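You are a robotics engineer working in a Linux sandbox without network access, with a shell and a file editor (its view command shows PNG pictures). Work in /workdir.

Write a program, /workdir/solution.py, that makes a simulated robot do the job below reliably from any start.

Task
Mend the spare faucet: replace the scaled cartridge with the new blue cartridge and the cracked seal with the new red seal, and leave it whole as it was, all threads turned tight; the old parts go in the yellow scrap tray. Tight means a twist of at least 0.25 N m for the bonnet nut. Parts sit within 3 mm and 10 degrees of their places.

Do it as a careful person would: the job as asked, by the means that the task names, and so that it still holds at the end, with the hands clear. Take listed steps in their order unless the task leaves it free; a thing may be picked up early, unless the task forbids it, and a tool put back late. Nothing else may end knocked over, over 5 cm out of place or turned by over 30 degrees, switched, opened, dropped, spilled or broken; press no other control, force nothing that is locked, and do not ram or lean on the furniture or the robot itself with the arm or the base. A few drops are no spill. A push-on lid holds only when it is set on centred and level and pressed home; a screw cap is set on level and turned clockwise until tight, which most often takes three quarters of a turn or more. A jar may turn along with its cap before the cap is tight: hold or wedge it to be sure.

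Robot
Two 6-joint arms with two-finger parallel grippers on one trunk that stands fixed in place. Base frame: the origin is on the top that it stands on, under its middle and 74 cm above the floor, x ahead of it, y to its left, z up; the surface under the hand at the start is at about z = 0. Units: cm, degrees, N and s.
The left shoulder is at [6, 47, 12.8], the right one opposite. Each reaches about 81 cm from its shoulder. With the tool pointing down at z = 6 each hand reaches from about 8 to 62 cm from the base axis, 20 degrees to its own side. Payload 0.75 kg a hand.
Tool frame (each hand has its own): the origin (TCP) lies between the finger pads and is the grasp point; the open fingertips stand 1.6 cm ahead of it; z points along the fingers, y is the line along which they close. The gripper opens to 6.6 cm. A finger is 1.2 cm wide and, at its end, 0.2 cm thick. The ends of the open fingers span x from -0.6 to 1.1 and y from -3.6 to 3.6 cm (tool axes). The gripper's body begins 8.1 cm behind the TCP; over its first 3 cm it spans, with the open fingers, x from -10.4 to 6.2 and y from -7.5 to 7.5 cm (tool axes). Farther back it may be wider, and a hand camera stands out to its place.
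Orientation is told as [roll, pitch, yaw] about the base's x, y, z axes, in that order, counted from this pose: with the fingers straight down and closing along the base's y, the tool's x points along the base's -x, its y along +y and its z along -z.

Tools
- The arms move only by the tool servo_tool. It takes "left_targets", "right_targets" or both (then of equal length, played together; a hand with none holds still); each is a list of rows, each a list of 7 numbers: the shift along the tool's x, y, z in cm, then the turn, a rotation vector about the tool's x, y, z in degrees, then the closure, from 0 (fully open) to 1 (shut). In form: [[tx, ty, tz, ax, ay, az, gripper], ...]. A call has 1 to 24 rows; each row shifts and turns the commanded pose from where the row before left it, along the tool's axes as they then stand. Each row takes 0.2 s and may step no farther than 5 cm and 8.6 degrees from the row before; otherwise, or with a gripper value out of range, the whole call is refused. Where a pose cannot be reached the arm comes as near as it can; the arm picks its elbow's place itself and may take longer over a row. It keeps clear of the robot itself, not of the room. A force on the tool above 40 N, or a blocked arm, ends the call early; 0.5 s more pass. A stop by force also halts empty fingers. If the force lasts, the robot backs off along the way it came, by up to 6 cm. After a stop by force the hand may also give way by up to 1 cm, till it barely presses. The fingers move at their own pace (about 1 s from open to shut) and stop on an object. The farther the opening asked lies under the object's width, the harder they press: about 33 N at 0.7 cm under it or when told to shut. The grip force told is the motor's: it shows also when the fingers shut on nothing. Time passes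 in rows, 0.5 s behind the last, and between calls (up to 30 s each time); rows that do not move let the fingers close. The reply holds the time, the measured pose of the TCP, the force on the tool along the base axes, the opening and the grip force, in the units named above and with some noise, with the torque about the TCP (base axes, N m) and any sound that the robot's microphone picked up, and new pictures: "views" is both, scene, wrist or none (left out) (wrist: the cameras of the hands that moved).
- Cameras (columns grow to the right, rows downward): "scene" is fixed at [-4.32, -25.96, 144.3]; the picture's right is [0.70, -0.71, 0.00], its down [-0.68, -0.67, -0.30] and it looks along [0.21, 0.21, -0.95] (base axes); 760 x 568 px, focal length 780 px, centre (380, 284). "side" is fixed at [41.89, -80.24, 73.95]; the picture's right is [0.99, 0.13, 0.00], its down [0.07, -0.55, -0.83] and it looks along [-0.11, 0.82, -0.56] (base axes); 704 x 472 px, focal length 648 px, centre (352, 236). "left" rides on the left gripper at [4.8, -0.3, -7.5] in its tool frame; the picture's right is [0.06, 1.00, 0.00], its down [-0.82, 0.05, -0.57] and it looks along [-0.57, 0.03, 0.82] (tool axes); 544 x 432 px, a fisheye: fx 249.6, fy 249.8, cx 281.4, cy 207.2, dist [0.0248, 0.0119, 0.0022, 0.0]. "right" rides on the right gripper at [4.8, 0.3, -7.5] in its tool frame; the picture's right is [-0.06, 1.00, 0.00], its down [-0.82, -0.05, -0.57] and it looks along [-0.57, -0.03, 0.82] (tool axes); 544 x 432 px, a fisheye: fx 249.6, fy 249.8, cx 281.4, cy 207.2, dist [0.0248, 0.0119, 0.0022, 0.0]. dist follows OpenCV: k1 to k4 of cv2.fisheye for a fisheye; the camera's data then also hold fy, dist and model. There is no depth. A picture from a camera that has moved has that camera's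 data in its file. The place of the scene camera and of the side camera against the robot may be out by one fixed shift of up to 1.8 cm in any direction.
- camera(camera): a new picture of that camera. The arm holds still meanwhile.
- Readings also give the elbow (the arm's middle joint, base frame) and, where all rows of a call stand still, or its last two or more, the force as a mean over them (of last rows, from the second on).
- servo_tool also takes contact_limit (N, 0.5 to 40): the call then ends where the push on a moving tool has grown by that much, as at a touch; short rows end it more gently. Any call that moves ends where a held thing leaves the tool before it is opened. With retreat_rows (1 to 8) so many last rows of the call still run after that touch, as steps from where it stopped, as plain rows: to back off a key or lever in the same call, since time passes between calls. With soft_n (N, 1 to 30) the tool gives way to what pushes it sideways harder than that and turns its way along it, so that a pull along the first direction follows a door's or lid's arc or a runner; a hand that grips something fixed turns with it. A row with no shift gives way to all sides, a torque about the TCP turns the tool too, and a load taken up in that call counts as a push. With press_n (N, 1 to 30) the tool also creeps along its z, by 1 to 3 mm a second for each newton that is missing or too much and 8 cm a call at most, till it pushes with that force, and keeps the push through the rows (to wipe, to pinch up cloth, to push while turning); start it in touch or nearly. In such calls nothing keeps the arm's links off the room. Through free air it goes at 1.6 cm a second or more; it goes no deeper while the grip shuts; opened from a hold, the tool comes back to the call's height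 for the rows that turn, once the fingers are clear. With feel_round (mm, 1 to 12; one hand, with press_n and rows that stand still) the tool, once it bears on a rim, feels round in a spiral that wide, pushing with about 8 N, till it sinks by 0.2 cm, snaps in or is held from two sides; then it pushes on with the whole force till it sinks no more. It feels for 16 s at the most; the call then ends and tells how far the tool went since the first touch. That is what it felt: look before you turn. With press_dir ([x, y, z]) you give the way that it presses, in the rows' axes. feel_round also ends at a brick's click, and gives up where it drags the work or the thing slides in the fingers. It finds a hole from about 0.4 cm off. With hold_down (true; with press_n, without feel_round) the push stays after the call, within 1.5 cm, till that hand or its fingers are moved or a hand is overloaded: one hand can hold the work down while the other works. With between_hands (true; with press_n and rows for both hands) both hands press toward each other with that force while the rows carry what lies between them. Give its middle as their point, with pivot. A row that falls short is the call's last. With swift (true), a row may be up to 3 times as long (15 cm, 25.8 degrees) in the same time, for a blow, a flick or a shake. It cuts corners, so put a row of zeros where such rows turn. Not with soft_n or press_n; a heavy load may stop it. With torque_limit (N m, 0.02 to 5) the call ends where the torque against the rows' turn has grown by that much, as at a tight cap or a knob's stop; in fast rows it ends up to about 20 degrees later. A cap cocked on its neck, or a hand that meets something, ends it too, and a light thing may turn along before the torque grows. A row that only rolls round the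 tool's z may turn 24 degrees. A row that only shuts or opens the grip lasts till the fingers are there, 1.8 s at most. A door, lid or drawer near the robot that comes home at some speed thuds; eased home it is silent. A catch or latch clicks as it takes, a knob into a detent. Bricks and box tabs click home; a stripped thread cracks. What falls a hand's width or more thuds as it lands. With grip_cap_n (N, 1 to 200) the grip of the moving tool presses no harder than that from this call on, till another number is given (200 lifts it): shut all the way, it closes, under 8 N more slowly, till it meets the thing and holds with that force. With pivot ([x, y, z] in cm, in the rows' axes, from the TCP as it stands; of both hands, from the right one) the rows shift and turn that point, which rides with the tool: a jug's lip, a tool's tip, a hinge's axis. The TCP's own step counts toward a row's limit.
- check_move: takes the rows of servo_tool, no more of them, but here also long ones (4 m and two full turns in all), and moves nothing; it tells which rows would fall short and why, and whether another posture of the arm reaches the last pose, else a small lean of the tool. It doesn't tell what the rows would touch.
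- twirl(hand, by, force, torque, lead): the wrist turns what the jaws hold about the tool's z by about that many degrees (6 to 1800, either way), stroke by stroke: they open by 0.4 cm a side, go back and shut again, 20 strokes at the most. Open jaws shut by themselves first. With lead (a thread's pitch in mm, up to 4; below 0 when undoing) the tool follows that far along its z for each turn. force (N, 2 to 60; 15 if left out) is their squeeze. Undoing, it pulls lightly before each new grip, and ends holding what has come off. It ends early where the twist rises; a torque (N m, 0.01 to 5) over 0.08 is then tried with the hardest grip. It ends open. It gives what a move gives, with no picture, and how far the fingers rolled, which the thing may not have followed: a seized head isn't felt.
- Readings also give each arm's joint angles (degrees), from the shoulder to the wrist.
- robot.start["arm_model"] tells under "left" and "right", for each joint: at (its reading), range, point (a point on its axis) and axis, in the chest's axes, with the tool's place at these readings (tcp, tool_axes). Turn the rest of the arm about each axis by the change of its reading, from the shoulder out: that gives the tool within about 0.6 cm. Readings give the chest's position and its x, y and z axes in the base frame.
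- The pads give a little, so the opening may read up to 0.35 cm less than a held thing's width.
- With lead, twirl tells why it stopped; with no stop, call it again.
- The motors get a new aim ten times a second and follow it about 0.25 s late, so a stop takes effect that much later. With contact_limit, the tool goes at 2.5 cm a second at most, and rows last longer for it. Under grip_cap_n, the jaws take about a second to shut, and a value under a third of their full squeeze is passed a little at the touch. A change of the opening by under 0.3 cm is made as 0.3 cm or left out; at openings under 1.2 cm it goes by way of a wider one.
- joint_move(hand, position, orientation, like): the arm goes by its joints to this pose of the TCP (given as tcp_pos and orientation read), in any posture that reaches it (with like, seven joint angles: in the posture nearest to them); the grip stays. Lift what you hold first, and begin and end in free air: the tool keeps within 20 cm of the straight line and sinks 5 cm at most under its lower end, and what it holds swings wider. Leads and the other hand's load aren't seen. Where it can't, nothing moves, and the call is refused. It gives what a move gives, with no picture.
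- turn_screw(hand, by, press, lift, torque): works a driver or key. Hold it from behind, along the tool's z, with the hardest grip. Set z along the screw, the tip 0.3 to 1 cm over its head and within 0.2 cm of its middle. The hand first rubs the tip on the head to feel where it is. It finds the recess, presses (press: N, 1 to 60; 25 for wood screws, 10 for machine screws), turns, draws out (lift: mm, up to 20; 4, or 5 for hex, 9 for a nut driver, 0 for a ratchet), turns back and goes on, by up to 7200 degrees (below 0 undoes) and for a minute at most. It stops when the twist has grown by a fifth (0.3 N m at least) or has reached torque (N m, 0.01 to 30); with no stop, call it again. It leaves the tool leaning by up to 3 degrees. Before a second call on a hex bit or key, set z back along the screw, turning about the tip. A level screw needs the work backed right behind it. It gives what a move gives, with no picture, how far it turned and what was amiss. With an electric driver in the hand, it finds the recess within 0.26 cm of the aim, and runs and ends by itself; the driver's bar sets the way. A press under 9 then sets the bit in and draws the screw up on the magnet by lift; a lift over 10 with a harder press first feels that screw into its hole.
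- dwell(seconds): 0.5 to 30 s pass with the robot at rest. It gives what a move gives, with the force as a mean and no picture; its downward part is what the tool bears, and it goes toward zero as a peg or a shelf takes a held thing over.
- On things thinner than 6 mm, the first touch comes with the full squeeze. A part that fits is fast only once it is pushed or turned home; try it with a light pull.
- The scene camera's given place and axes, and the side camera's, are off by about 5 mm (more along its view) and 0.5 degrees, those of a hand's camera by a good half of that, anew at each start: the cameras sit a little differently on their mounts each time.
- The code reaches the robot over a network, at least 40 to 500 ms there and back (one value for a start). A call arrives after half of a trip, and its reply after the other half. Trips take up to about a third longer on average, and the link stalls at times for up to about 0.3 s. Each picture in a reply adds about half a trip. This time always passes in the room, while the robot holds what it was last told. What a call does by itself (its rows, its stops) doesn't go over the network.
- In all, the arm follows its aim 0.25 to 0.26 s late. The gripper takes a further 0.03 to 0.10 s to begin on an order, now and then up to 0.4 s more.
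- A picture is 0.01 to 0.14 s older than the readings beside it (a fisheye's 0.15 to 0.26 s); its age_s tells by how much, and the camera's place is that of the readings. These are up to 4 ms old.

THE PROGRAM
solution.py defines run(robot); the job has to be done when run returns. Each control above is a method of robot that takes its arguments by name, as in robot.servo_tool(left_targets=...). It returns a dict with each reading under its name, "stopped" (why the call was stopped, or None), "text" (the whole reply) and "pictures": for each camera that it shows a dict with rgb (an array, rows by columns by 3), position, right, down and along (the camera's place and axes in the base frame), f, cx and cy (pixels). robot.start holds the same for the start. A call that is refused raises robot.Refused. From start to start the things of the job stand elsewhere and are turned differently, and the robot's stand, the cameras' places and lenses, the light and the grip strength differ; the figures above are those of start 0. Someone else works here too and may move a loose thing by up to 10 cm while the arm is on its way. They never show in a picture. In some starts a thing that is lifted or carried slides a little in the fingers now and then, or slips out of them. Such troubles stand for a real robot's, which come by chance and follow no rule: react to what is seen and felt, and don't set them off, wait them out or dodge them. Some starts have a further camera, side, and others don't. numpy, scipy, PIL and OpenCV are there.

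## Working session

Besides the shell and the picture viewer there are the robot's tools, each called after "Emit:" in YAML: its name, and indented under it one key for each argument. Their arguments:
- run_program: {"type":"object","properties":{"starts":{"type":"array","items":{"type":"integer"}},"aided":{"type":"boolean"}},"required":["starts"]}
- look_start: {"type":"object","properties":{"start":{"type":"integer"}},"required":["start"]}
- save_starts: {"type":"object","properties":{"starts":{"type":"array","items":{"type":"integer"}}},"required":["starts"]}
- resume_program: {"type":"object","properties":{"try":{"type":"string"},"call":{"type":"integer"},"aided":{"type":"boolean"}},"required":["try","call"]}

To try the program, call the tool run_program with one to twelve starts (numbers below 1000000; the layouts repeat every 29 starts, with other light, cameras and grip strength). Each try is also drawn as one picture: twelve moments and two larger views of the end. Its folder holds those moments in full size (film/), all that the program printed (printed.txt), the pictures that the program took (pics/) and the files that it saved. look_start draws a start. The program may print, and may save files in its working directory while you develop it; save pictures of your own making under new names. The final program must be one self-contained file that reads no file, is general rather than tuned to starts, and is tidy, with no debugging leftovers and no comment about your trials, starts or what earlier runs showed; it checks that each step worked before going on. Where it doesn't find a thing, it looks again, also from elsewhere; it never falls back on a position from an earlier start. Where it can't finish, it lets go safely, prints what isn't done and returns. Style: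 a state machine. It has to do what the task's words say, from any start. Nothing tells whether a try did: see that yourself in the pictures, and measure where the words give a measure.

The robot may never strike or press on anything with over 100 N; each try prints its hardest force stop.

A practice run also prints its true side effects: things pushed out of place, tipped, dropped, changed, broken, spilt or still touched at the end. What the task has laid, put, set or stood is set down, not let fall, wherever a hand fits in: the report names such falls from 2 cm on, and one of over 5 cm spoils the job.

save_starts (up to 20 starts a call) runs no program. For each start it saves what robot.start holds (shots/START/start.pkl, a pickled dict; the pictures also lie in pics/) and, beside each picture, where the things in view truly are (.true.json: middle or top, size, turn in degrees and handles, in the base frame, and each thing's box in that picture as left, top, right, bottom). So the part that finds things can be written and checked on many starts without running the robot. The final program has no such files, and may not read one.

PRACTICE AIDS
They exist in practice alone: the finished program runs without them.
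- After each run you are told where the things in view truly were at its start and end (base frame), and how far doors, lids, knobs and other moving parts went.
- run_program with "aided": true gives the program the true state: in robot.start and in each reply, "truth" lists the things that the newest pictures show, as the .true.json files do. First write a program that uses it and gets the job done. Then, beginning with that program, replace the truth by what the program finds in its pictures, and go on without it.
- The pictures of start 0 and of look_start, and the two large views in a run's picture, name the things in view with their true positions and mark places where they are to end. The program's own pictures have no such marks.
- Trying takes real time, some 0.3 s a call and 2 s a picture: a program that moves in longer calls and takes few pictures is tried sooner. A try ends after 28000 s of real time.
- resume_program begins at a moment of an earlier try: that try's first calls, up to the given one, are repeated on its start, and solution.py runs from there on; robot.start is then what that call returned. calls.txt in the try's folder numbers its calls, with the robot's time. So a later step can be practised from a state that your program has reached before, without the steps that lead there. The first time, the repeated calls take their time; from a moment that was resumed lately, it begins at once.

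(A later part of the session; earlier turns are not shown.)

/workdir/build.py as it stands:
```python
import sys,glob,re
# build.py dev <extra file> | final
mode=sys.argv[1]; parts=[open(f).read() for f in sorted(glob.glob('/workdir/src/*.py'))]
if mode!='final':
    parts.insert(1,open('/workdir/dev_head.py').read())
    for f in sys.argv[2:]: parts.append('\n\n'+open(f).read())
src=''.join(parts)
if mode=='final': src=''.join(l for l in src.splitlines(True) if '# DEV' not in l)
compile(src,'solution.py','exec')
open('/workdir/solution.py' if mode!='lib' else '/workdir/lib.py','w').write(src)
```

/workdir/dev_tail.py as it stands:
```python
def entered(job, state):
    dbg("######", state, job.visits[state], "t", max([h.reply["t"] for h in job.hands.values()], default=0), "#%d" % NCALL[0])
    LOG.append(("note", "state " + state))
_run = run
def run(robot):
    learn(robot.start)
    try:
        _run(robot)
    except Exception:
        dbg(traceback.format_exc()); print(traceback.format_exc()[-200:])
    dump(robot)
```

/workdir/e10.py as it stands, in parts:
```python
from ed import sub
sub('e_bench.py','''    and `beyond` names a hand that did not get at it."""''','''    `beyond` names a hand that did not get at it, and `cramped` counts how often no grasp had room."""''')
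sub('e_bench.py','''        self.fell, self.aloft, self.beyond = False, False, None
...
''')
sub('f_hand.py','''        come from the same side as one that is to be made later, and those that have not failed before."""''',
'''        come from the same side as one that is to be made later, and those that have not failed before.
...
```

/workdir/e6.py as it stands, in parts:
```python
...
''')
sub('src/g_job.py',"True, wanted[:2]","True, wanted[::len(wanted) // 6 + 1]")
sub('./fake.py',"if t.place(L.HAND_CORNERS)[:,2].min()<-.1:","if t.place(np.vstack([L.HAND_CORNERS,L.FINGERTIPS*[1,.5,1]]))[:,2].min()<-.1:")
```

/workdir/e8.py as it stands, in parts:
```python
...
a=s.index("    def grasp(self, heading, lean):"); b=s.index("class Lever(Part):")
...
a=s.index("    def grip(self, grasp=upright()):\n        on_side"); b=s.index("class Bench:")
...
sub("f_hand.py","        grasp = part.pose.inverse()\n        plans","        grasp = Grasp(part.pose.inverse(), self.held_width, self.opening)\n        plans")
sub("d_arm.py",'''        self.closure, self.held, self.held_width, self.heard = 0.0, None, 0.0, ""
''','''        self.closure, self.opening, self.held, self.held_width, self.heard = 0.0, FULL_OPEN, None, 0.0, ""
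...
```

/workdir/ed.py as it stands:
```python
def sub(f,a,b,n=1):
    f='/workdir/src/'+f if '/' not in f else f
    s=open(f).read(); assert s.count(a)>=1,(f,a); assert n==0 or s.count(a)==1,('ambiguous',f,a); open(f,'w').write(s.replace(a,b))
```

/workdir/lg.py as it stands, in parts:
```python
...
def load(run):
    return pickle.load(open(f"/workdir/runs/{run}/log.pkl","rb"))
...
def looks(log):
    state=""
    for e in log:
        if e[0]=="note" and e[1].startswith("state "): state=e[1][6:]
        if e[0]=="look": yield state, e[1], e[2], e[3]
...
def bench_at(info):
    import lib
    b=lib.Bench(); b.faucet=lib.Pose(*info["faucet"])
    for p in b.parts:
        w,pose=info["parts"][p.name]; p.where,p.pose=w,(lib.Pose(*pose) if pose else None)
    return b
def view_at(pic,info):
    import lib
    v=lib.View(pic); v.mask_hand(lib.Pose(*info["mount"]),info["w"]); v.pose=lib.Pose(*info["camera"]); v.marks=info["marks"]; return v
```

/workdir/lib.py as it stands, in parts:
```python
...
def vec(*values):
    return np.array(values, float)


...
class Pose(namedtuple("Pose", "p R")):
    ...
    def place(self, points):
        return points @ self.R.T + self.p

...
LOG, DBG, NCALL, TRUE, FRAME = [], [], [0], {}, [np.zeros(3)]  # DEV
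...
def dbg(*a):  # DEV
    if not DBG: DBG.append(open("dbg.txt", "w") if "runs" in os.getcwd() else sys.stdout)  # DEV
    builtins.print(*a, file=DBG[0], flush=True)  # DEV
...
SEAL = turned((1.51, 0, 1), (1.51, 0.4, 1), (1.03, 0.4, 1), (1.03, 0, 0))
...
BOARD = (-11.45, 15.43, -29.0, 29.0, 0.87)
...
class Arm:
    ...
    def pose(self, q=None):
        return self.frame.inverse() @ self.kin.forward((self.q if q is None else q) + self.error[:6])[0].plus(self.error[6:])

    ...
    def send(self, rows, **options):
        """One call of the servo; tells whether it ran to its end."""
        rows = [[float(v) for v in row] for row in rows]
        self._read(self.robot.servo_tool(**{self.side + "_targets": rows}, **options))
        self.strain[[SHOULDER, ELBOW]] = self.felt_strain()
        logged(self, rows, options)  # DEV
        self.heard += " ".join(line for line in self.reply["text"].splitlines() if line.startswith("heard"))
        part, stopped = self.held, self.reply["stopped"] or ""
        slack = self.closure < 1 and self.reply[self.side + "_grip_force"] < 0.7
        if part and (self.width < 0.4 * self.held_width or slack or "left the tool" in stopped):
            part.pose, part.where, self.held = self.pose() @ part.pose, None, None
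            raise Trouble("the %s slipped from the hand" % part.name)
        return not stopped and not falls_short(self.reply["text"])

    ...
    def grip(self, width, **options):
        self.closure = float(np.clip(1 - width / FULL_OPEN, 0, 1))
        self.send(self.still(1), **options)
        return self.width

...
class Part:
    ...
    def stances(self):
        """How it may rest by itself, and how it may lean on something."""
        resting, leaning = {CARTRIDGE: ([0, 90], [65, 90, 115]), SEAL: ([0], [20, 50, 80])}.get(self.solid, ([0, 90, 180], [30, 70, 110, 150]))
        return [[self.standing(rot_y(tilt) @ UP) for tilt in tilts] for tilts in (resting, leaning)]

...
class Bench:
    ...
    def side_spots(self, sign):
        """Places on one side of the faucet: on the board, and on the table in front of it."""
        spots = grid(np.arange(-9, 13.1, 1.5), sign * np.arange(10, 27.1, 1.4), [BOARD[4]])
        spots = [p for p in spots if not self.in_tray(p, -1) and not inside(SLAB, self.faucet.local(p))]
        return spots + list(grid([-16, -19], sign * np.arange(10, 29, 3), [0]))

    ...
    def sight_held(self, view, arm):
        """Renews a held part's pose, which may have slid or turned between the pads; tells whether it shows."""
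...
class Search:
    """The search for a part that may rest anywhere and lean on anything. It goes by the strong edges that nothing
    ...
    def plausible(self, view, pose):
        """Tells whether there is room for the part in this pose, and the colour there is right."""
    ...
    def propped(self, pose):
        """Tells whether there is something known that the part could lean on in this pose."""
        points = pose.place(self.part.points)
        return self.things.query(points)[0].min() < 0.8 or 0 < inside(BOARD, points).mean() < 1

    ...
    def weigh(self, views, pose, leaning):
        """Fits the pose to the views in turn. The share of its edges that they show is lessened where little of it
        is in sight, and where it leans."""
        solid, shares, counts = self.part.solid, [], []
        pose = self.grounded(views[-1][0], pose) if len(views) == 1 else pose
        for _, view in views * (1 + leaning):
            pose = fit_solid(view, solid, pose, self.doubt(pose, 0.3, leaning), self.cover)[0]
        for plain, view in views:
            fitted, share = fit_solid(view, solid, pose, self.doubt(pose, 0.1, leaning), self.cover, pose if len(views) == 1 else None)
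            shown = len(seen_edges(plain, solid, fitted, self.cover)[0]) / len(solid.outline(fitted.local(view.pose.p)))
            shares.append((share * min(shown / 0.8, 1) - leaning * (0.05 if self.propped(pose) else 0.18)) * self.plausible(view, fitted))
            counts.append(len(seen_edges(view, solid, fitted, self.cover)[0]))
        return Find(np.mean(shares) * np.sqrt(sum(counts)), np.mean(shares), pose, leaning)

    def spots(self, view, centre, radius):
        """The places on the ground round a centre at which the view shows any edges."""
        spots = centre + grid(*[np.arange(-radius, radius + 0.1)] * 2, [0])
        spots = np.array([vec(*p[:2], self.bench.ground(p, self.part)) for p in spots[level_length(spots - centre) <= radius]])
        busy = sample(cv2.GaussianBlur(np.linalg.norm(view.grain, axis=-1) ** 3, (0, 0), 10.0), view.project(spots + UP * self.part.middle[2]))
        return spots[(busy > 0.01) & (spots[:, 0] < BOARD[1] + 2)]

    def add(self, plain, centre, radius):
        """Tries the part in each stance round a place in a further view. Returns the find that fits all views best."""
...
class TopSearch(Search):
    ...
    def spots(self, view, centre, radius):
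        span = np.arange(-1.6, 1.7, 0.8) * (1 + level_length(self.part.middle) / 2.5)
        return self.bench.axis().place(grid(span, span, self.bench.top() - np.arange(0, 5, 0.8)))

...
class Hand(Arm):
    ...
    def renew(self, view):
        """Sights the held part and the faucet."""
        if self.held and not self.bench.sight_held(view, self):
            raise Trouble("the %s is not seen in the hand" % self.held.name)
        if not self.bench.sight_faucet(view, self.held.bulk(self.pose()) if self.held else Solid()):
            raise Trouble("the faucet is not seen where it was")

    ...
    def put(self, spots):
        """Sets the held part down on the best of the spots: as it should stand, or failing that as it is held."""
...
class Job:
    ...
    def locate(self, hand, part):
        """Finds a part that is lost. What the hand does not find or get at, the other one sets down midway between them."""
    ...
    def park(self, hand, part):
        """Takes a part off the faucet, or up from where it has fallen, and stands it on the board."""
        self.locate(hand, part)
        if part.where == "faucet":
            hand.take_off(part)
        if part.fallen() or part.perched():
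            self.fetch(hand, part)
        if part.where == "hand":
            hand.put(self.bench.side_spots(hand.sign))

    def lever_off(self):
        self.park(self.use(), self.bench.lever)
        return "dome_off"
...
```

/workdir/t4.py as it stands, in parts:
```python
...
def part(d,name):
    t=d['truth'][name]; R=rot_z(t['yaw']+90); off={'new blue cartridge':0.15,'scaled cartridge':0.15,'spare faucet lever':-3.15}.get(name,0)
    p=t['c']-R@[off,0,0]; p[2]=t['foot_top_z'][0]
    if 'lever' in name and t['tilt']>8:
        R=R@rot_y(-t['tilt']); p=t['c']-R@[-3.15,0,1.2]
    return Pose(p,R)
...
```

View /workdir/pics/m.png

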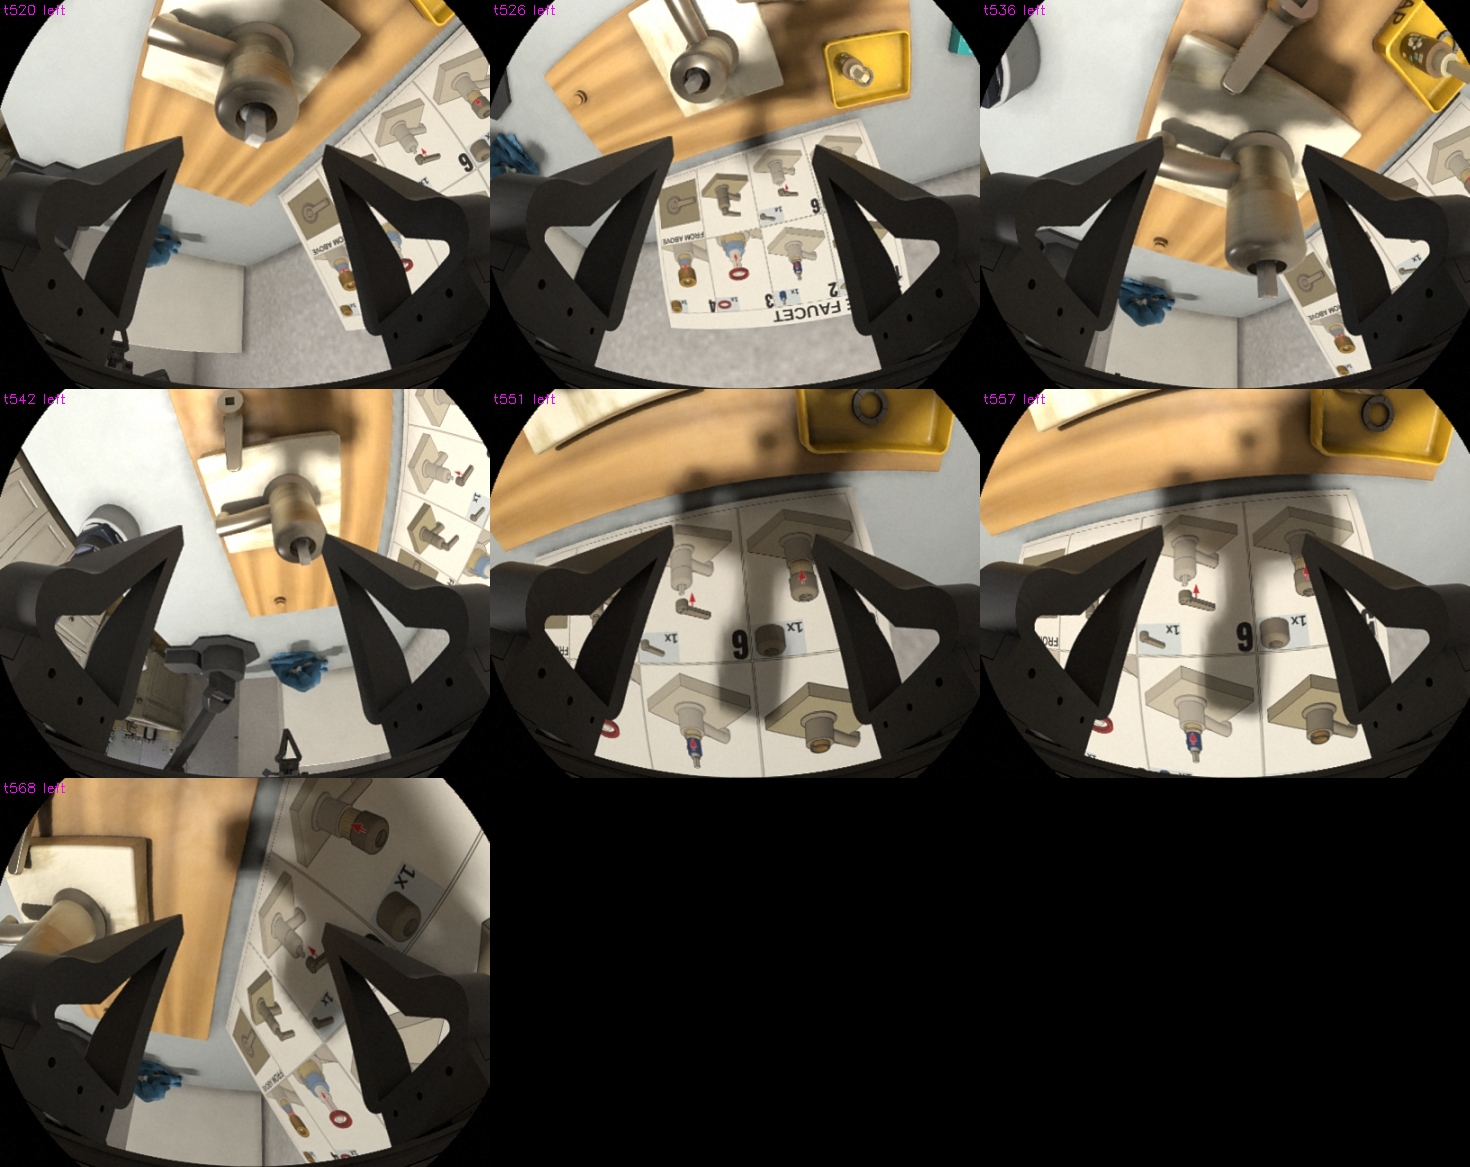

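```bash
cd /workdir; cat > p1.py <<'E'
from ed import sub
sub('e_bench.py','''[65, 90, 115]), SEAL''','''[25, 65, 90, 115, 155]), SEAL''')
sub('e_bench.py','''(spots[:, 0] < BOARD[1] + 2)]''','''(spots[:, 0] < BOARD[1])]''')
sub('e_bench.py','''        is in sight, and where it leans."""''','''        is in sight, where it leans, and behind the board, where the leaflet's print may mislead."""''')
sub('e_bench.py','''            shares.append((share * min(shown / 0.8, 1) - leaning * (0.05 if self.propped(pose) else 0.18)) * self.plausible(view, fitted))
''','''            less = leaning * (0.05 if self.propped(pose) else 0.18) + 0.2 * (pose.place(self.part.middle)[0] > BOARD[1])
            shares.append((share * min(shown / 0.8, 1) - less) * self.plausible(view, fitted))
''')
sub('d_arm.py','''        slack = self.closure < 1 and self.reply[self.side + "_grip_force"] < 0.7
        if part and (self.width < 0.4 * self.held_width or slack or "left the tool" in stopped):''','''        if part and (self.width < 0.4 * self.held_width or "left the tool" in stopped):''')
sub('f_hand.py','''        """Sights the held part and the faucet."""
        if self.held and not self.bench.sight_held(view, self):
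''','''        """Sights the held part and the faucet. If the part does not show, the shut jaws tell whether it is still there."""
        if self.held and not self.bench.sight_held(view, self):
            self.grip(0)
''')
sub('g_job.py','''            hand.put(self.bench.side_spots(hand.sign))

    def lever_off''','''            hand.put(self.bench.side_spots(hand.sign))
        self.locate(hand, part)

    def lever_off''')
E
PYTHONPATH=. python3 p1.py; python3 build.py lib; cat > t59.py <<'E'
from lg import *
import lib, time, sys
from lib import *
run,name,t0,t1=sys.argv[1],sys.argv[2],float(sys.argv[3]),float(sys.argv[4]); c=vec(*map(float,sys.argv[5:7]),0)
st,log=load(run)
for s,sd,p,i in looks(log):
    if t0<=i['t']<=t1 and sd==(sys.argv[7] if len(sys.argv)>7 else 'left'):
        b=bench_at(i); part=[q for q in b.parts if q.name==name][0]; v=view_at(p,i); lib.TRUE.update(i['truth'])
        t=time.time(); print('t',i['t'],'cam',v.pose.p)
        Search(b,part).add(v,(c+v.pose.p)/2,18); print('   %.1fs'%(time.time()-t))
E
(python3 t59.py 023_start341 lever 536 543 -2 4 & python3 t59.py 023_start340 "scaled cartridge" 212 232 1 4 > /tmp/a.txt; wait; cat /tmp/a.txt); python3 v1.py 023_start340 208 240 6; nproc
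```

```text
t 541.8 cam [-1.72 13.22 30.17]
  SEARCH lever 18 1 0.37 [14.64  7.45  2.92] 85/120 1 T [-5.34  6.68  0.7 ] -98/153
   7.4s
t 212.0 cam [-3.97 10.78 24.95]
  SEARCH scaled cartridge 18 1 0.60 [0.56 7.91 6.07] -76/160 1 T [0.75 8.48 0.4 ] 173/157
   2.9s
t 215.0 cam [-5.34 18.92 26.51]
  SEARCH scaled cartridge 18 1 0.26 [0.53 8.91 2.88] 40/0 0 T [0.75 8.48 0.4 ] 173/157
   2.5s
t 218.0 cam [-10.57  15.53  26.69]
  SEARCH scaled cartridge 18 1 0.53 [0.54 7.95 6.03] -75/161 1 T [0.75 8.48 0.4 ] 173/157
   2.5s
t 220.9 cam [-2.8  23.11 29.87]
  SEARCH scaled cartridge 18 1 0.20 [10.09 21.09  3.17] -269/72 1 T [0.75 8.48 0.4 ] 173/157
   1.7s
t 224.1 cam [-15.06  26.31  30.49]
  SEARCH scaled cartridge 18 1 0.13 [-14.87  22.68   1.52] -193/90 0 T [0.75 8.48 0.4 ] 173/157
   1.8s
t 227.5 cam [-16.17  41.9   29.89]
  SEARCH scaled cartridge 18 1 0.21 [ 7.73 19.06  3.94] -207/119 1 T [0.75 8.48 0.4 ] 173/157
   1.4s
t 230.8 cam [-0.65 38.13 29.89]
  SEARCH scaled cartridge 18 1 0.17 [-2.89  4.6   5.21] 18/90 0 T [0.75 8.48 0.4 ] 173/157
   1.6s
2
```

View /workdir/pics/m.png

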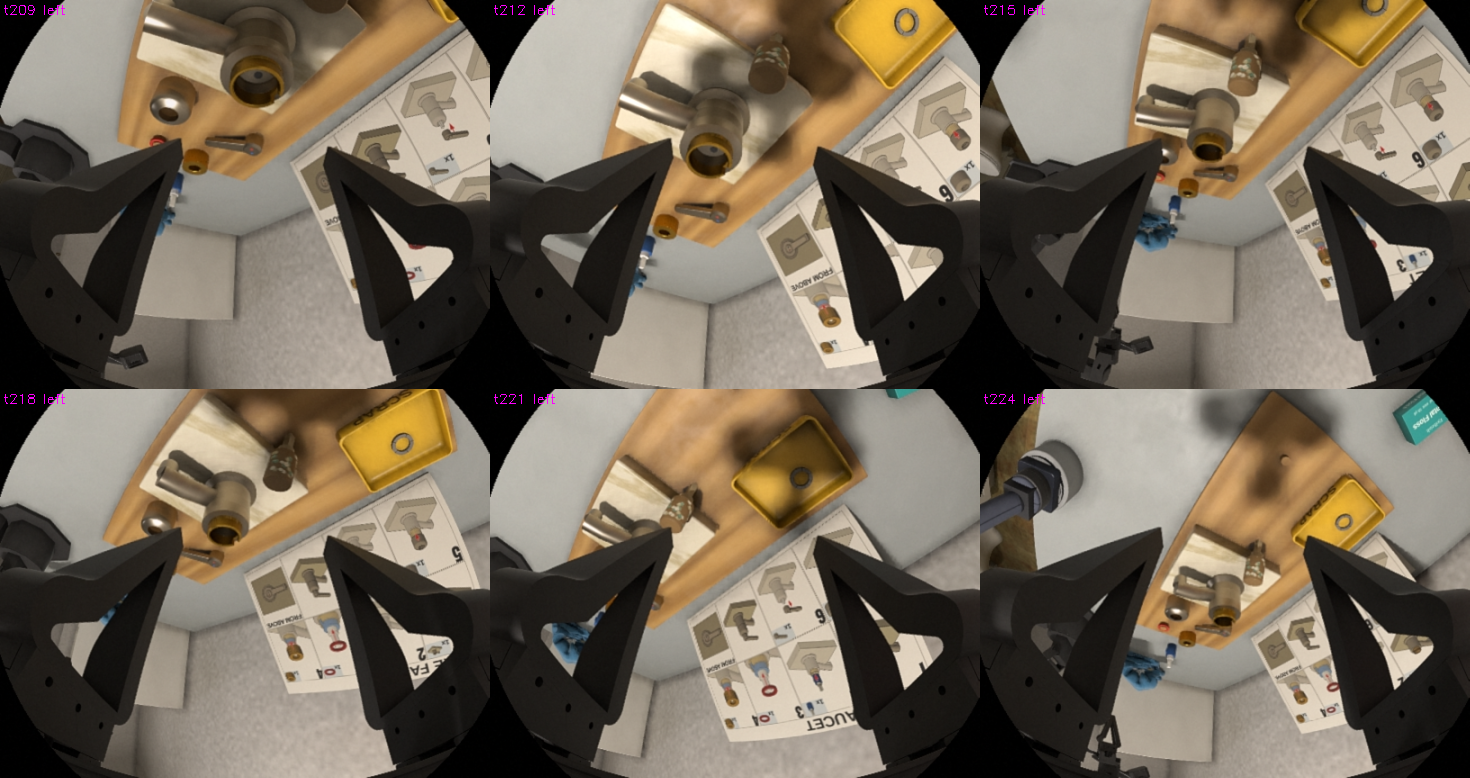

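```bash
cd /workdir; cat > p2.py <<'E'
from ed import sub
sub('e_bench.py','''0.2 * (pose.place(self.part.middle)[0] > BOARD[1])''','''0.2 * (pose.place(self.part.points)[:, 0].max() > BOARD[1] + 1)''')
E
PYTHONPATH=. python3 p2.py; python3 build.py lib; (python3 t59.py 023_start341 lever 536 543 -2 4 > /tmp/a.txt; python3 t59.py 023_start341 lever 675 800 -2 4 >> /tmp/a.txt) & python3 build.py dev dev_tail.py; for s in 0 5 12; do timeout 200 python3 fake.py $s 2>&1 | tail -2; done; wait; cat /tmp/a.txt
```

```text
@@ 0 t 462 calls 262 pics 95 cpu 7 | -4,12h-73 -2,25h-23 10,10h-94 9,19h-25 7,23h-21 1,-26h-254 | OK | 
@@ 5 t 441 calls 250 pics 89 cpu 6 | -3,12h-53 -2,25h-8 -2,18h43 9,20h-35 6,24h-33 | OK | 
@@ 12 t 448 calls 250 pics 88 cpu 6 | -4,12h-80 10,10h-98 -2,25h2 9,22h35 10,17h-30 | OK | 
t 541.8 cam [-1.72 13.22 30.17]
  SEARCH lever 18 1 0.37 [14.64  7.45  2.92] 85/120 1 T [-5.34  6.68  0.7 ] -98/153
   5.3s
t 691.6 cam [-4.12  7.19 24.9 ]
  SEARCH lever 18 1 0.31 [14.15  8.35  3.09] 88/48 1 T [-5.34  6.68  0.7 ] -98/153
   5.1s
t 698.3 cam [-3.36  6.52 32.84]
  SEARCH lever 18 1 0.28 [15.76  4.87  3.26] -98/58 1 T [-5.34  6.68  0.7 ] -98/153
   4.4s
t 709.1 cam [ 9.51 10.61 17.14]
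  SEARCH lever 18 1 0.44 [7.77 2.43 3.2 ] -201/83 1 T [-5.34  6.68  0.7 ] -98/153
   4.6s
t 715.6 cam [ 8.72  4.97 20.52]
  SEARCH lever 18 1 0.20 [15.96  1.73  1.92] 89/155 1 T [-5.34  6.68  0.7 ] -98/153
   4.8s
t 726.8 cam [15.14 13.72 17.63]
  SEARCH lever 18 1 0.33 [8.47 0.32 3.28] -108/64 1 T [-5.34  6.68  0.7 ] -98/153
   5.2s
t 735.3 cam [16.78 18.65 27.  ]
  SEARCH lever 18 1 0.52 [-4.73 10.23  3.26] -118/152 1 T [-5.34  6.68  0.7 ] -98/153
   4.0s
t 742.0 cam [ 8.76 11.17 17.1 ]
  SEARCH lever 18 1 0.28 [8.32 3.03 3.  ] -214/85 1 T [-5.34  6.68  0.7 ] -98/153
   4.2s
t 749.2 cam [ 4.59  3.03 17.36]
  SEARCH lever 18 1 0.42 [15.03 10.15  3.14] -93/55 1 T [-5.34  6.68  0.7 ] -98/153
   4.1s
t 761.6 cam [15.05  9.66 20.38]
  SEARCH lever 18 1 0.43 [ 8.45 -0.06  3.57] -127/67 1 T [-5.34  6.68  0.7 ] -98/153
   3.9s
t 774.4 cam [ 4.18 12.01 27.  ]
  SEARCH lever 18 1 0.31 [15.15 12.16  2.26] -267/120 1 T [-5.34  6.68  0.7 ] -98/153
   4.1s
t 780.6 cam [ 9.18 14.91 20.15]
  SEARCH lever 18 1 0.39 [7.03 6.67 4.94] -181/90 0 T [-5.34  6.68  0.7 ] -98/153
   3.9s
t 785.4 cam [ 9.22 12.43 19.96]
  SEARCH lever 18 1 0.34 [ 7.65 -3.6   2.69] -124/85 1 T [-5.34  6.68  0.7 ] -98/153
   3.9s
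t 792.9 cam [14.07 23.95 17.41]
  SEARCH lever 18 1 0.32 [-5.26 10.05  3.05] -105/159 1 T [-5.34  6.68  0.7 ] -98/153
   4.0s
```

```bash
cd /workdir; sed -n 1,165p src/a_base.py; cat src/c_board.py
```

```text
"""Mends the spare faucet: strips it, scraps the old seal and cartridge, fits the new ones and builds it up again.

The hand cameras find everything by fitting the parts' known shapes to picture edges. Lengths are in cm."""
import copy
import re
from collections import Counter, namedtuple
from itertools import chain
from operator import attrgetter

import cv2
import numpy as np
from scipy.spatial import cKDTree

UP = np.array([0.0, 0.0, 1.0])
FULL_OPEN = 6.6


class Trouble(Exception):
    """A step did not work out."""


# ---------------------------------------------------------------- geometry

def vec(*values):
    return np.array(values, float)


def rot(v):
    return cv2.Rodrigues(np.asarray(v, float))[0]


def rot_vector(R):
    return cv2.Rodrigues(np.ascontiguousarray(R))[0].ravel()


def rot_y(degrees):
    return rot([0, np.radians(degrees), 0])


def rot_z(degrees):
    return rot([0, 0, np.radians(degrees)])


def nearest_rotation(M):
    u, _, v = np.linalg.svd(M)
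    return u @ v


def unit(v):
    return v / (np.linalg.norm(v, axis=-1, keepdims=True) + 1e-9)


def wrap(degrees, period=360):
    return (degrees + period / 2) % period - period / 2


def bearing(v):
    return np.degrees(np.arctan2(v[1], v[0]))


def level_length(v):
    return np.hypot(v[..., 0], v[..., 1])


def grid(*axes):
    return np.stack(np.meshgrid(*axes, indexing="ij"), -1).reshape(-1, len(axes)).astype(float)


def attitude(heading, lean=0.0):
    """Tool axes: fingers down, their tips swung by `lean` toward `heading`, the jaws closing level."""
    return rot_z(heading) @ rot_y(-lean) @ np.diag([-1.0, 1.0, -1.0])


class Pose(namedtuple("Pose", "p R")):
    """A position and three axes."""

    def __matmul__(self, other):
        return Pose(self.place(other.p), self.R @ other.R)

    def inverse(self):
        return Pose(-self.p @ self.R, self.R.T)

    def place(self, points):
        return points @ self.R.T + self.p

    def local(self, points):
        return (points - self.p) @ self.R

    def plus(self, shift):
        return Pose(self.p + shift, self.R)

    def changed(self, change):
        return Pose(self.p + change[:3], rot(change[3:]) @ self.R)

    def change_from(self, other):
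        return np.r_[self.p - other.p, rot_vector(self.R @ other.R.T)]

    def near(self, other, distance, degrees):
        change = self.change_from(other)
        return np.linalg.norm(change[:3]) < distance and np.linalg.norm(change[3:]) < np.radians(degrees)

    def at_height(self, z):
        return Pose(vec(self.p[0], self.p[1], z), self.R)

    def back(self, distance):
        return self.plus(-distance * self.R[:, 2])

    @property
    def yaw(self):
        return bearing(self.R[:, 1]) - 90

    @property
    def tilt(self):
        return np.degrees(np.arccos(np.clip(self.R[2, 2], -1, 1)))


def upright(x=0.0, y=0.0, z=0.0, yaw=0.0):
    return Pose(vec(x, y, z), rot_z(yaw))


def read_pose(reply, side):
    roll, pitch, yaw = reply[side + "_orientation"]
    return Pose(vec(*reply[side + "_tcp_pos"]), rot_z(yaw) @ rot_y(pitch) @ rot([np.radians(roll), 0, 0]) @ attitude(0))


class Kinematics:
    """The arm's six turning joints, as robot.start describes them."""
    JOINTS = [0, 1, 3, 4, 5, 6]

    def __init__(self, start, side):
        model = start["arm_model"][side]
        chest = np.array(start["chest position"])
        self.home = np.radians(model["at"])[self.JOINTS]
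        self.limits = np.radians(model["range"])[self.JOINTS]
        self.points = np.array(model["point"])[self.JOINTS] + chest
        self.axes = unit(np.array(model["axis"])[self.JOINTS])
        self.tool = Pose(np.array(model["tcp"]) + chest, nearest_rotation(np.array(model["tool_axes"]).T))

    def forward(self, q):
        """The tool's pose and its Jacobian."""
        R, t, axes, points = np.eye(3), np.zeros(3), np.empty((6, 3)), np.empty((6, 3))
        for i in range(6):
            axes[i], points[i] = R @ self.axes[i], R @ self.points[i] + t
            R = R @ rot(self.axes[i] * (q[i] - self.home[i]))
            t = points[i] - R @ self.points[i]
        pose = Pose(t, R) @ self.tool
        return pose, np.vstack([np.cross(axes, pose.p - points).T, axes.T])

    def inverse(self, pose, q):
        """Joint angles near q for a pose, and by how much they miss it."""
        q, scale = np.array(q, float), vec(1, 1, 1, 20, 20, 20)
        for _ in range(30):
            now, J = self.forward(q)
            miss, J = scale * pose.change_from(now), scale[:, None] * J
            if np.abs(miss).max() < 2e-3:
                break
            step = np.linalg.solve(J.T @ J + 0.3 * np.eye(6), J.T @ miss)
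            q += step * min(1.0, 0.4 / np.abs(step).max())
            q[2] = max(q[2], np.radians(14))
        return q, np.linalg.norm(miss)


# ---------------------------------------------------------------- pictures

def sample(image, uv):


# ---------------------------------------------------------------- the board and the faucet's slab as landmarks
# The work frame is the board's, with its origin on the table under the faucet's place.
# Boxes are (x from, x to, y from, y to, top).

BOARD = (-11.45, 15.43, -29.0, 29.0, 0.87)
SLAB = (-9.98, 7.0, -7.48, 7.48, 3.67)
COLUMN = (-2.8, 2.8, -2.8, 2.8, 14.0)
SPOUT = (-9.0, 0.0, -1.3, 1.3, 9.4)


def box_rim(box, spacing):
    """Points along a box's top edges, with their outward normals."""
    x0, x1, y0, y1, top = box
    corners = np.array([[x0, y0, top], [x1, y0, top], [x1, y1, top], [x0, y1, top]])
    points, normals = [], []
    for a, b in zip(corners, np.roll(corners, -1, 0)):
        length = np.linalg.norm(b - a)
        t = np.linspace(0.6, length - 0.6, int(length / spacing))[:, None] / length
        points.append(a + t * (b - a))
        normals.append(np.tile(np.cross(b - a, UP) / length, (len(t), 1)))
    return np.vstack(points), np.vstack(normals)


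BOARD_RIM, SLAB_RIM = box_rim(BOARD, 0.6), box_rim(SLAB, 0.35)


def behind_box(box, points, eye, foot=0.0, margin=0.4):
    ray = eye - points
    ray = np.where(np.abs(ray) < 1e-6, 1e-6, ray)
    a = (vec(box[0] - margin, box[2] - margin, foot) - points) / ray
    b = (vec(box[1] + margin, box[3] + margin, box[4] + margin / 2) - points) / ray
    enter, leave = np.minimum(a, b).max(-1), np.maximum(a, b).min(-1)
    return (enter < leave) & (leave > 0)


def landmark_edges(eye, faucet, cover=Solid()):
    """Edges seen from `eye`: points, normals that leave the wood, and 0 for the board's outline,
    1 for the slab against the wood, 2 for the slab's top against its own side."""
    points, normals = BOARD_RIM[0].copy(), BOARD_RIM[1]
    points[((eye - points) * normals).sum(1) > 0, 2] = -0.04
    seen = ~behind_box(SLAB, faucet.local(points), faucet.local(eye))
    top, out = faucet.place(SLAB_RIM[0]), SLAB_RIM[1] @ faucet.R.T
    facing = ((eye - top) * out).sum(1) / (eye[2] - SLAB[4])
    ground = top + (top - eye) * (SLAB[4] - BOARD[4]) / (eye[2] - SLAB[4])
    clear = ((facing < -0.02) & (ground[:, 0] > BOARD[0] + 0.4) & (ground[:, 0] < BOARD[1] - 0.4)) | (facing > 0.15)
    top[facing > 0, 2] += 0.11
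    kind = np.r_[np.zeros(seen.sum()), np.where(facing[clear] > 0, 2, 1)]
    points, normals = np.vstack([points[seen], top[clear]]), np.vstack([normals[seen], -out[clear]])
    sight = faucet.local(points), faucet.local(eye)
    free = ~behind_box(COLUMN, *sight, 0, 0.2) & ~behind_box(SPOUT, *sight, 6, 0.2) & ~cover.hides(points, eye)
    return points[free], normals[free], kind[free]


def contrast(view, shade, inner, outer):
    """How much stronger a shade is at the inner pixels than at the outer ones: the mean along the last axis, 1 at most."""
    maps = np.dstack([shade, view.lit * view.clear])
    inner, outer = sample(maps, inner), sample(maps, outer)
    return (np.clip((inner[..., 0] - outer[..., 0]) / 0.15, -1, 1) * inner[..., 1] * outer[..., 1]).mean(-1)


def place_outline(view, shade, points, normals, placings):
    """The pose, near one of the placings (x, y, yaw), at which an outline best bounds a shade, and how well."""
    def pixels(X):
        flat = (X[:, 0] + 1j * X[:, 1]) * np.exp(1j * np.radians(placings[:, 2:])) + placings[:, :1] + 1j * placings[:, 1:2]
        return view.project(np.dstack([flat.real, flat.imag, np.broadcast_to(X[:, 2], flat.shape)]))

    for margin in (1.5, 0.9, 0.5):
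        score = contrast(view, shade, pixels(points - margin * normals), pixels(points + margin * normals))
        best = placings[score > score.max() - 0.01]
        best = best[np.linalg.norm(best - best.mean(0), axis=1).argmin()]
        placings = best + margin * grid(*[np.linspace(-1.2, 1.2, 11)] * 3) * [1, 1, 60 / level_length(points).max()]
    return upright(best[0], best[1], 0, best[2]), score.max()


def find_board(view):
    """The work frame as a fixed camera sees it."""
    points, normals = np.vstack([BOARD_RIM[0], SLAB_RIM[0]])[::6], np.vstack([BOARD_RIM[1], -SLAB_RIM[1]])[::6]
    return place_outline(view, view.warmth, points, normals, grid(np.arange(15, 55, 1.5), np.arange(-30, 30, 1.5), np.arange(-20, 21, 5)))


def find_slab(view, faucet):
    """The faucet's pose, looked for widely about the given one."""
    placings = vec(*faucet.p[:2], faucet.yaw) + grid(np.arange(-12, 12.1, 1.2), np.arange(-12, 12.1, 1.2), np.arange(-32, 33, 8))
    return place_outline(view, view.warmth, SLAB_RIM[0][::4], -SLAB_RIM[1][::4], placings)


def find_tray(view):
    _, green, blue = cv2.split(view.soft)
    placings = grid(np.arange(-14, 18, 1.2), np.arange(-6, 42, 1.2), np.arange(-90, 90, 15))
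    return place_outline(view, 0.6 * (green - blue) / (green + blue + 20), *box_rim((-4.8, 4.8, -6.3, 6.3, 2.8), 1.0), placings)


def turned_to_landmarks(view, faucet):
    """The view's pose, turned by up to ten degrees about each axis: the few turns at which the wood's outline fits best."""
    points, normals, kind = landmark_edges(view.pose.p, faucet)
    points, normals = points[kind < 2][::3], normals[kind < 2][::3]
    normal, (uv, slope) = view.edge_frame(points, np.cross(normals, UP), normals)[1], view.slope(points)
    slope = np.cross(slope, (points - view.pose.p)[:, None])
    turns = np.radians(grid(*[np.arange(-10.5, 10.6, 1.5)] * 3))
    moved = uv + (turns @ slope.reshape(-1, 3).T).reshape(len(turns), -1, 2)
    score, poses = contrast(view, view.warmth, moved - 6 * normal, moved + 6 * normal), []
    for _ in range(5):
        turn = turns[score.argmax()]
        score[np.linalg.norm(turns - turn, axis=1) < np.radians(4)] = -1
        poses.append(view.pose.changed(np.r_[0, 0, 0, turn]))
    return poses


def trace_landmarks(view, uv, normal, kind, reach):
    """How far along its normal each edge is seen from its pixel, and whether it is seen at all."""
    steps = np.arange(-reach - 5, reach + 5.1)
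    warmth, lit = profiles(view.warmth, uv, normal, steps), profiles(view.lit, uv, normal, steps) > 0.99
    shade = -0.4 * np.log(profiles(view.soft, uv, normal, steps)[..., 2] + 15)
    level = np.where(kind[:, None] == 2, shade, warmth)
    lit |= (kind[:, None] == 2) & lit[:, -1:]
    drop = (level[:, 3:-7] + level[:, 2:-8] - level[:, 7:-3] - level[:, 8:-2]) / 2
    drop *= lit[:, 1:-9] & lit[:, 5:-5] & lit[:, 9:-1]
    best = (np.minimum(drop, 0.25) + 0.2 * drop - 0.02 * np.abs(steps[5:-5]) / reach).argmax(1)
    offset = steps[5:-5][best]
    fine = np.arange(-5, 5.1, 0.5)
    colour = profiles(view.rgb, uv + offset[:, None] * normal, normal, fine)
    ground = colour[:, -3:, 0].sum(1) / (colour[:, -3:, 2].sum(1) + 1)
    level = np.where(kind[:, None] == 0, colour[..., 0] - ground[:, None] * colour[..., 2], -colour[..., 2])
    offset = offset + peak_centre((level[:, :-2] - level[:, 2:]) * np.exp(-fine[1:-1] ** 2 / 32), fine[1:-1])
    return offset, (drop[np.arange(len(drop)), best] > 0.06) & (sample(view.clear, uv) > 0.5)


LandmarkFit = namedtuple("LandmarkFit", "camera faucet told marks expected")


def fit_landmarks(view, spread, faucet, cover):
    """Fits the camera's pose, whose covariance is `spread`, and the faucet's to the landmarks. Returns both poses,
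    what the picture tells about the first (inverse covariance), how many points of each kind fit and how many should."""
    wide = np.diag(spread)[3:].max() > np.radians(2.2) ** 2
    starts = [view.pose] + (turned_to_landmarks(view, faucet) if wide else [])
    fits = [refine_landmarks(view.posed(start), view.pose, spread, faucet, cover) for start in starts]
    return max(fits, key=lambda fit: fit.marks.sum() - 0.5 * fit.expected)


def refine_landmarks(view, given, spread, faucet, cover):
    stood = faucet
    prior = np.diag(np.r_[np.zeros(6), 1 / vec(0.2, 0.2, np.radians(1.0)) ** 2])
    own = np.zeros((9, 9))
    own[:6, :6] = np.linalg.inv(spread)
    for reach in (12, 6, 3):
        points, normals, kind = landmark_edges(view.pose.p, faucet, cover)
        uv, normal, gain = view.edge_frame(points, np.cross(normals, UP), normals)
        offset, seen = trace_landmarks(view, uv, normal, kind, reach)
        points, normal, gain, kind = points[seen], normal[seen], gain[seen], kind[seen]
        found, on_slab, loose = uv[seen] + offset[seen, None] * normal, kind[:, None] > 0, faucet.local(points)
        J = np.c_[-gain, np.cross(gain, points - view.pose.p), on_slab * np.c_[gain[:, :2], np.cross(points - faucet.p, gain)[:, 2]]]
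        for scale in reach / vec(2, 3, 4):
            miss = ((found - view.project(np.where(on_slab, faucet.place(loose), points))) * normal).sum(1)
            weight = np.where(kind == 0, 0.3, 0.15) / (1 + (miss / max(scale, 1.0)) ** 2) ** 2
            told, moved = J.T @ (J * weight[:, None]) + prior, faucet.change_from(stood)[[0, 1, 5]]
            step = np.linalg.solve(told + own, J.T @ (weight * miss) - (prior + own) @ np.r_[view.pose.change_from(given), moved])
            view.pose, faucet = view.pose.changed(step[:6]), faucet.changed(vec(*step[6:8], 0, 0, 0, step[8]))
    told = told[:6, :6] - told[:6, 6:] @ np.linalg.solve(told[6:, 6:], told[6:, :6])
    marks = np.bincount(kind[np.abs(miss) < 1.2].astype(int), minlength=3)
    return LandmarkFit(view.pose, faucet, told, marks, (sample(view.clear, uv) > 0.5).sum())
```

```bash
cd /workdir; cat > t60.py <<'E'
import glob,re,numpy as np
rows={}
for f in sorted(glob.glob('runs/01[5-9]_*/dbg.txt')+glob.glob('runs/02*/dbg.txt')):
    for l in open(f):
        m=re.match(r'\s+SEARCH (.*?) (18|4) (\d) (-?[\d.]+) \[(.*?)\] \S+ (\S+) T(?:\(old\))? \[(.*?)\]',l)
        if m:
            p,t=np.array(m[5].split(),float),np.array(m[7].split(),float)
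            ok=np.linalg.norm((p-t)[:2])<(4.5 if 'lever' in m[1] else 3) and abs(p[2]-t[2])<7
            rows.setdefault((m[2],m[3],ok),[]).append((float(m[4]),m[1],p[0]))
for k in sorted(rows):
    r=[x for x in rows[k] if x[0]>0.25 and x[2]<15.5]
    print(k,len(rows[k]),' '.join('%.2f%s'%(s,n.split()[-1][0]) for s,n,_ in sorted(r,reverse=not k[2])[:40]))
E
python3 t60.py
```

```text
('18', '1', np.False_) 484 0.54d 0.54d 0.50l 0.50d 0.50s 0.50s 0.48l 0.48d 0.48d 0.48s 0.47l 0.47l 0.47d 0.47s 0.46c 0.45d 0.44d 0.44d 0.44d 0.44s 0.43l 0.43d 0.43d 0.43d 0.42l 0.42s 0.42n 0.41l 0.41l 0.41d 0.41s 0.41s 0.40l 0.40d 0.40d 0.40d 0.40s 0.39l 0.39d 0.39d
('18', '1', np.True_) 51 0.27c 0.28c 0.30n 0.32l 0.34s 0.34d 0.35s 0.36d 0.36l 0.36c 0.37l 0.40s 0.41l 0.42d 0.42d 0.43d 0.43c 0.45s 0.45d 0.45l 0.45l 0.47s 0.47d 0.48s 0.50n 0.51l 0.53n 0.54l 0.56l 0.60l 0.63l 0.64l 0.64l 0.65l 0.66n 0.67n 0.68l
('4', '1', np.False_) 209 0.52s 0.49d 0.49d 0.49d 0.49s 0.48d 0.48d 0.47l 0.43d 0.42d 0.41l 0.40l 0.40s 0.39d 0.39d 0.39d 0.38d 0.38d 0.38d 0.38d 0.37n 0.36c 0.36l 0.36l 0.36l 0.36l 0.35l 0.35d 0.35d 0.35d 0.34d 0.33d 0.33d 0.32s 0.31l 0.31l 0.31l 0.31l 0.31d 0.31d
('4', '1', np.True_) 329 0.26n 0.26d 0.27l 0.27l 0.27l 0.28n 0.28s 0.28d 0.29s 0.30c 0.32c 0.33l 0.33l 0.33l 0.34s 0.34d 0.34l 0.35n 0.35d 0.35d 0.35d 0.35l 0.36s 0.36l 0.36l 0.37l 0.37c 0.38s 0.38l 0.38l 0.38l 0.39l 0.39c 0.40c 0.41s 0.41s 0.41d 0.41l 0.41l 0.41l
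('4', '2', np.False_) 108 0.50s 0.46c 0.45d 0.44l 0.44d 0.41d 0.41s 0.40d 0.39d 0.39s 0.38l 0.38d 0.38d 0.38d 0.38d 0.38d 0.38d 0.37d 0.37d 0.36d 0.36d 0.36d 0.35d 0.35d 0.35s 0.34s 0.33l 0.33l 0.33l 0.33s 0.33s 0.32l 0.32l 0.32d 0.31d 0.31d 0.31d 0.28d 0.27l 0.27d
('4', '2', np.True_) 125 0.27c 0.28s 0.28c 0.30s 0.31s 0.31s 0.34s 0.34l 0.34l 0.34l 0.35s 0.35s 0.37d 0.37c 0.38d 0.38l 0.38l 0.38l 0.38l 0.38l 0.39d 0.39d 0.39l 0.40d 0.41l 0.41l 0.41l 0.42l 0.42l 0.42c 0.43s 0.43s 0.43l 0.43l 0.43c 0.44s 0.44l 0.44l 0.45d 0.45l
('4', '3', np.False_) 43 0.39s 0.37c 0.37d 0.36s 0.35l 0.35d 0.35s 0.33l 0.33d 0.33d 0.32l 0.32l 0.32l 0.32d 0.32d 0.32d 0.32d 0.29d 0.29d 0.28d 0.28d 0.27d
('4', '3', np.True_) 50 0.27d 0.27d 0.31s 0.32s 0.32c 0.33l 0.35s 0.38s 0.38l 0.38l 0.38l 0.40l 0.40c 0.41l 0.41l 0.41l 0.41l 0.41c 0.42d 0.42d 0.42l 0.42l 0.43l 0.43l 0.43l 0.44l 0.44l 0.44c 0.45l 0.45l 0.45c 0.46s 0.46c 0.47l 0.47l 0.49d 0.49l 0.49l 0.50l 0.50l
```

```bash
cd /workdir; rm -rf old/src_024; cp -r src old/src_024; python3 build.py final; cp solution.py old/final_024.py; wc solution.py; grep -n "DEV\|dbg\|note(\|logged\|NCALL\|truth\|open(\|pickle\|entered\|START" solution.py; python3 -m pyflakes solution.py 2>&1 | head; awk 'length>160' solution.py | wc -l; grep -n "#" solution.py | cut -c1-170; md5sum solution.py
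```

```text
  2157  13381 111765 solution.py
1861:    """Each state is a method that returns the next one's name, or raises Trouble and is entered again."""
python3.13: No module named pyflakes
1
22:# ---------------------------------------------------------------- geometry
163:# ---------------------------------------------------------------- pictures
184:# One finger's corners in the tool frame, y counted outward from its pad: back, tip, tip, pad's edge.
303:# ---------------------------------------------------------------- solids and their edges
459:# Each shape stands on its origin. The cartridge's lug points along x, the spout and the lever's handle against it.
474:# ---------------------------------------------------------------- the board and the faucet's slab as landmarks
475:# The work frame is the board's, with its origin on the table under the faucet's place.
476:# Boxes are (x from, x to, y from, y to, top).
636:# ---------------------------------------------------------------- one arm
652:    FRICTION = np.radians([0.15, 0.78, 0.42, 0.2, 0.28, 0.28])  # how far a joint trails its aim
653:    STIFFNESS, SLACK_TORQUE = 14600, vec(80, 20)  # of shoulder and elbow, in N cm
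656:    INWARD = 75  # how far the shoulder may swing toward the trunk
735:    # ---- moving
905:    # ---- seeing
951:# ---------------------------------------------------------------- what is known about the things
953:PEG, PIN = vec(-4, -24, 1.7), vec(-5, 23, 1.7)  # fixtures of the board: the new seal's holder, and a thin pin
1170:    # ---- sighting things that are about where they were
1238:    # ---- searching
1276:    OVERLAP = 0.03  # the share of the part that may seem to lie inside other things
1377:# ---------------------------------------------------------------- handling the parts
1427:    # ---- looking
1497:                spin = part.pose.yaw - found.pose.yaw if part.pose and not part.symmetry else 0  # a round part shows no turn
1534:    # ---- taking and setting down
1726:    # ---- fitting
1821:    # ---- turning the nut
1855:# ---------------------------------------------------------------- the job as a state machine
1922:    # ---- taking it apart
2000:    # ---- building it up
2122:    # ---- after trouble
9df69d8595cb704da903f1fa391b6db2  solution.py
```

```bash
cd /workdir; cat > t61.py <<'E'
import ast,builtins,symtable,re
src=open('solution.py').read(); tree=ast.parse(src)
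top=symtable.symtable(src,'s','exec'); G={s.get_name() for s in top.get_symbols() if s.is_assigned() or s.is_imported() or s.is_namespace()}
def walk(t):
    for s in t.get_symbols():
        n=s.get_name()
        if s.is_global() and n not in G and not hasattr(builtins,n): print('undefined',n,t.get_name())
    for c in t.get_children(): walk(c)
walk(top)
for f in ast.walk(tree):
    if isinstance(f,ast.FunctionDef):
        st={n.id for n in ast.walk(f) if isinstance(n,ast.Name) and isinstance(n.ctx,ast.Store)}|{a.arg for a in f.args.args}
        ld={n.id for n in ast.walk(f) if isinstance(n,ast.Name) and isinstance(n.ctx,ast.Load)}
        u=st-ld-{'_','self'}
        if u: print('unused',f.name,u)
        if len(re.findall(r'\b'+f.name+r'\b',src))<2 and not f.name.startswith('__'): print('never called',f.name)
for g in G:
    if len(re.findall(r'\b'+g+r'\b',src))<2: print('unused global',g)
E
python3 t61.py; awk 'length>150{print NR": "length}' solution.py
```

```text
undefined self top
unused spots {'centre', 'radius', 'view'}
unused grounded {'view'}
1018: 152
1348: 162
```

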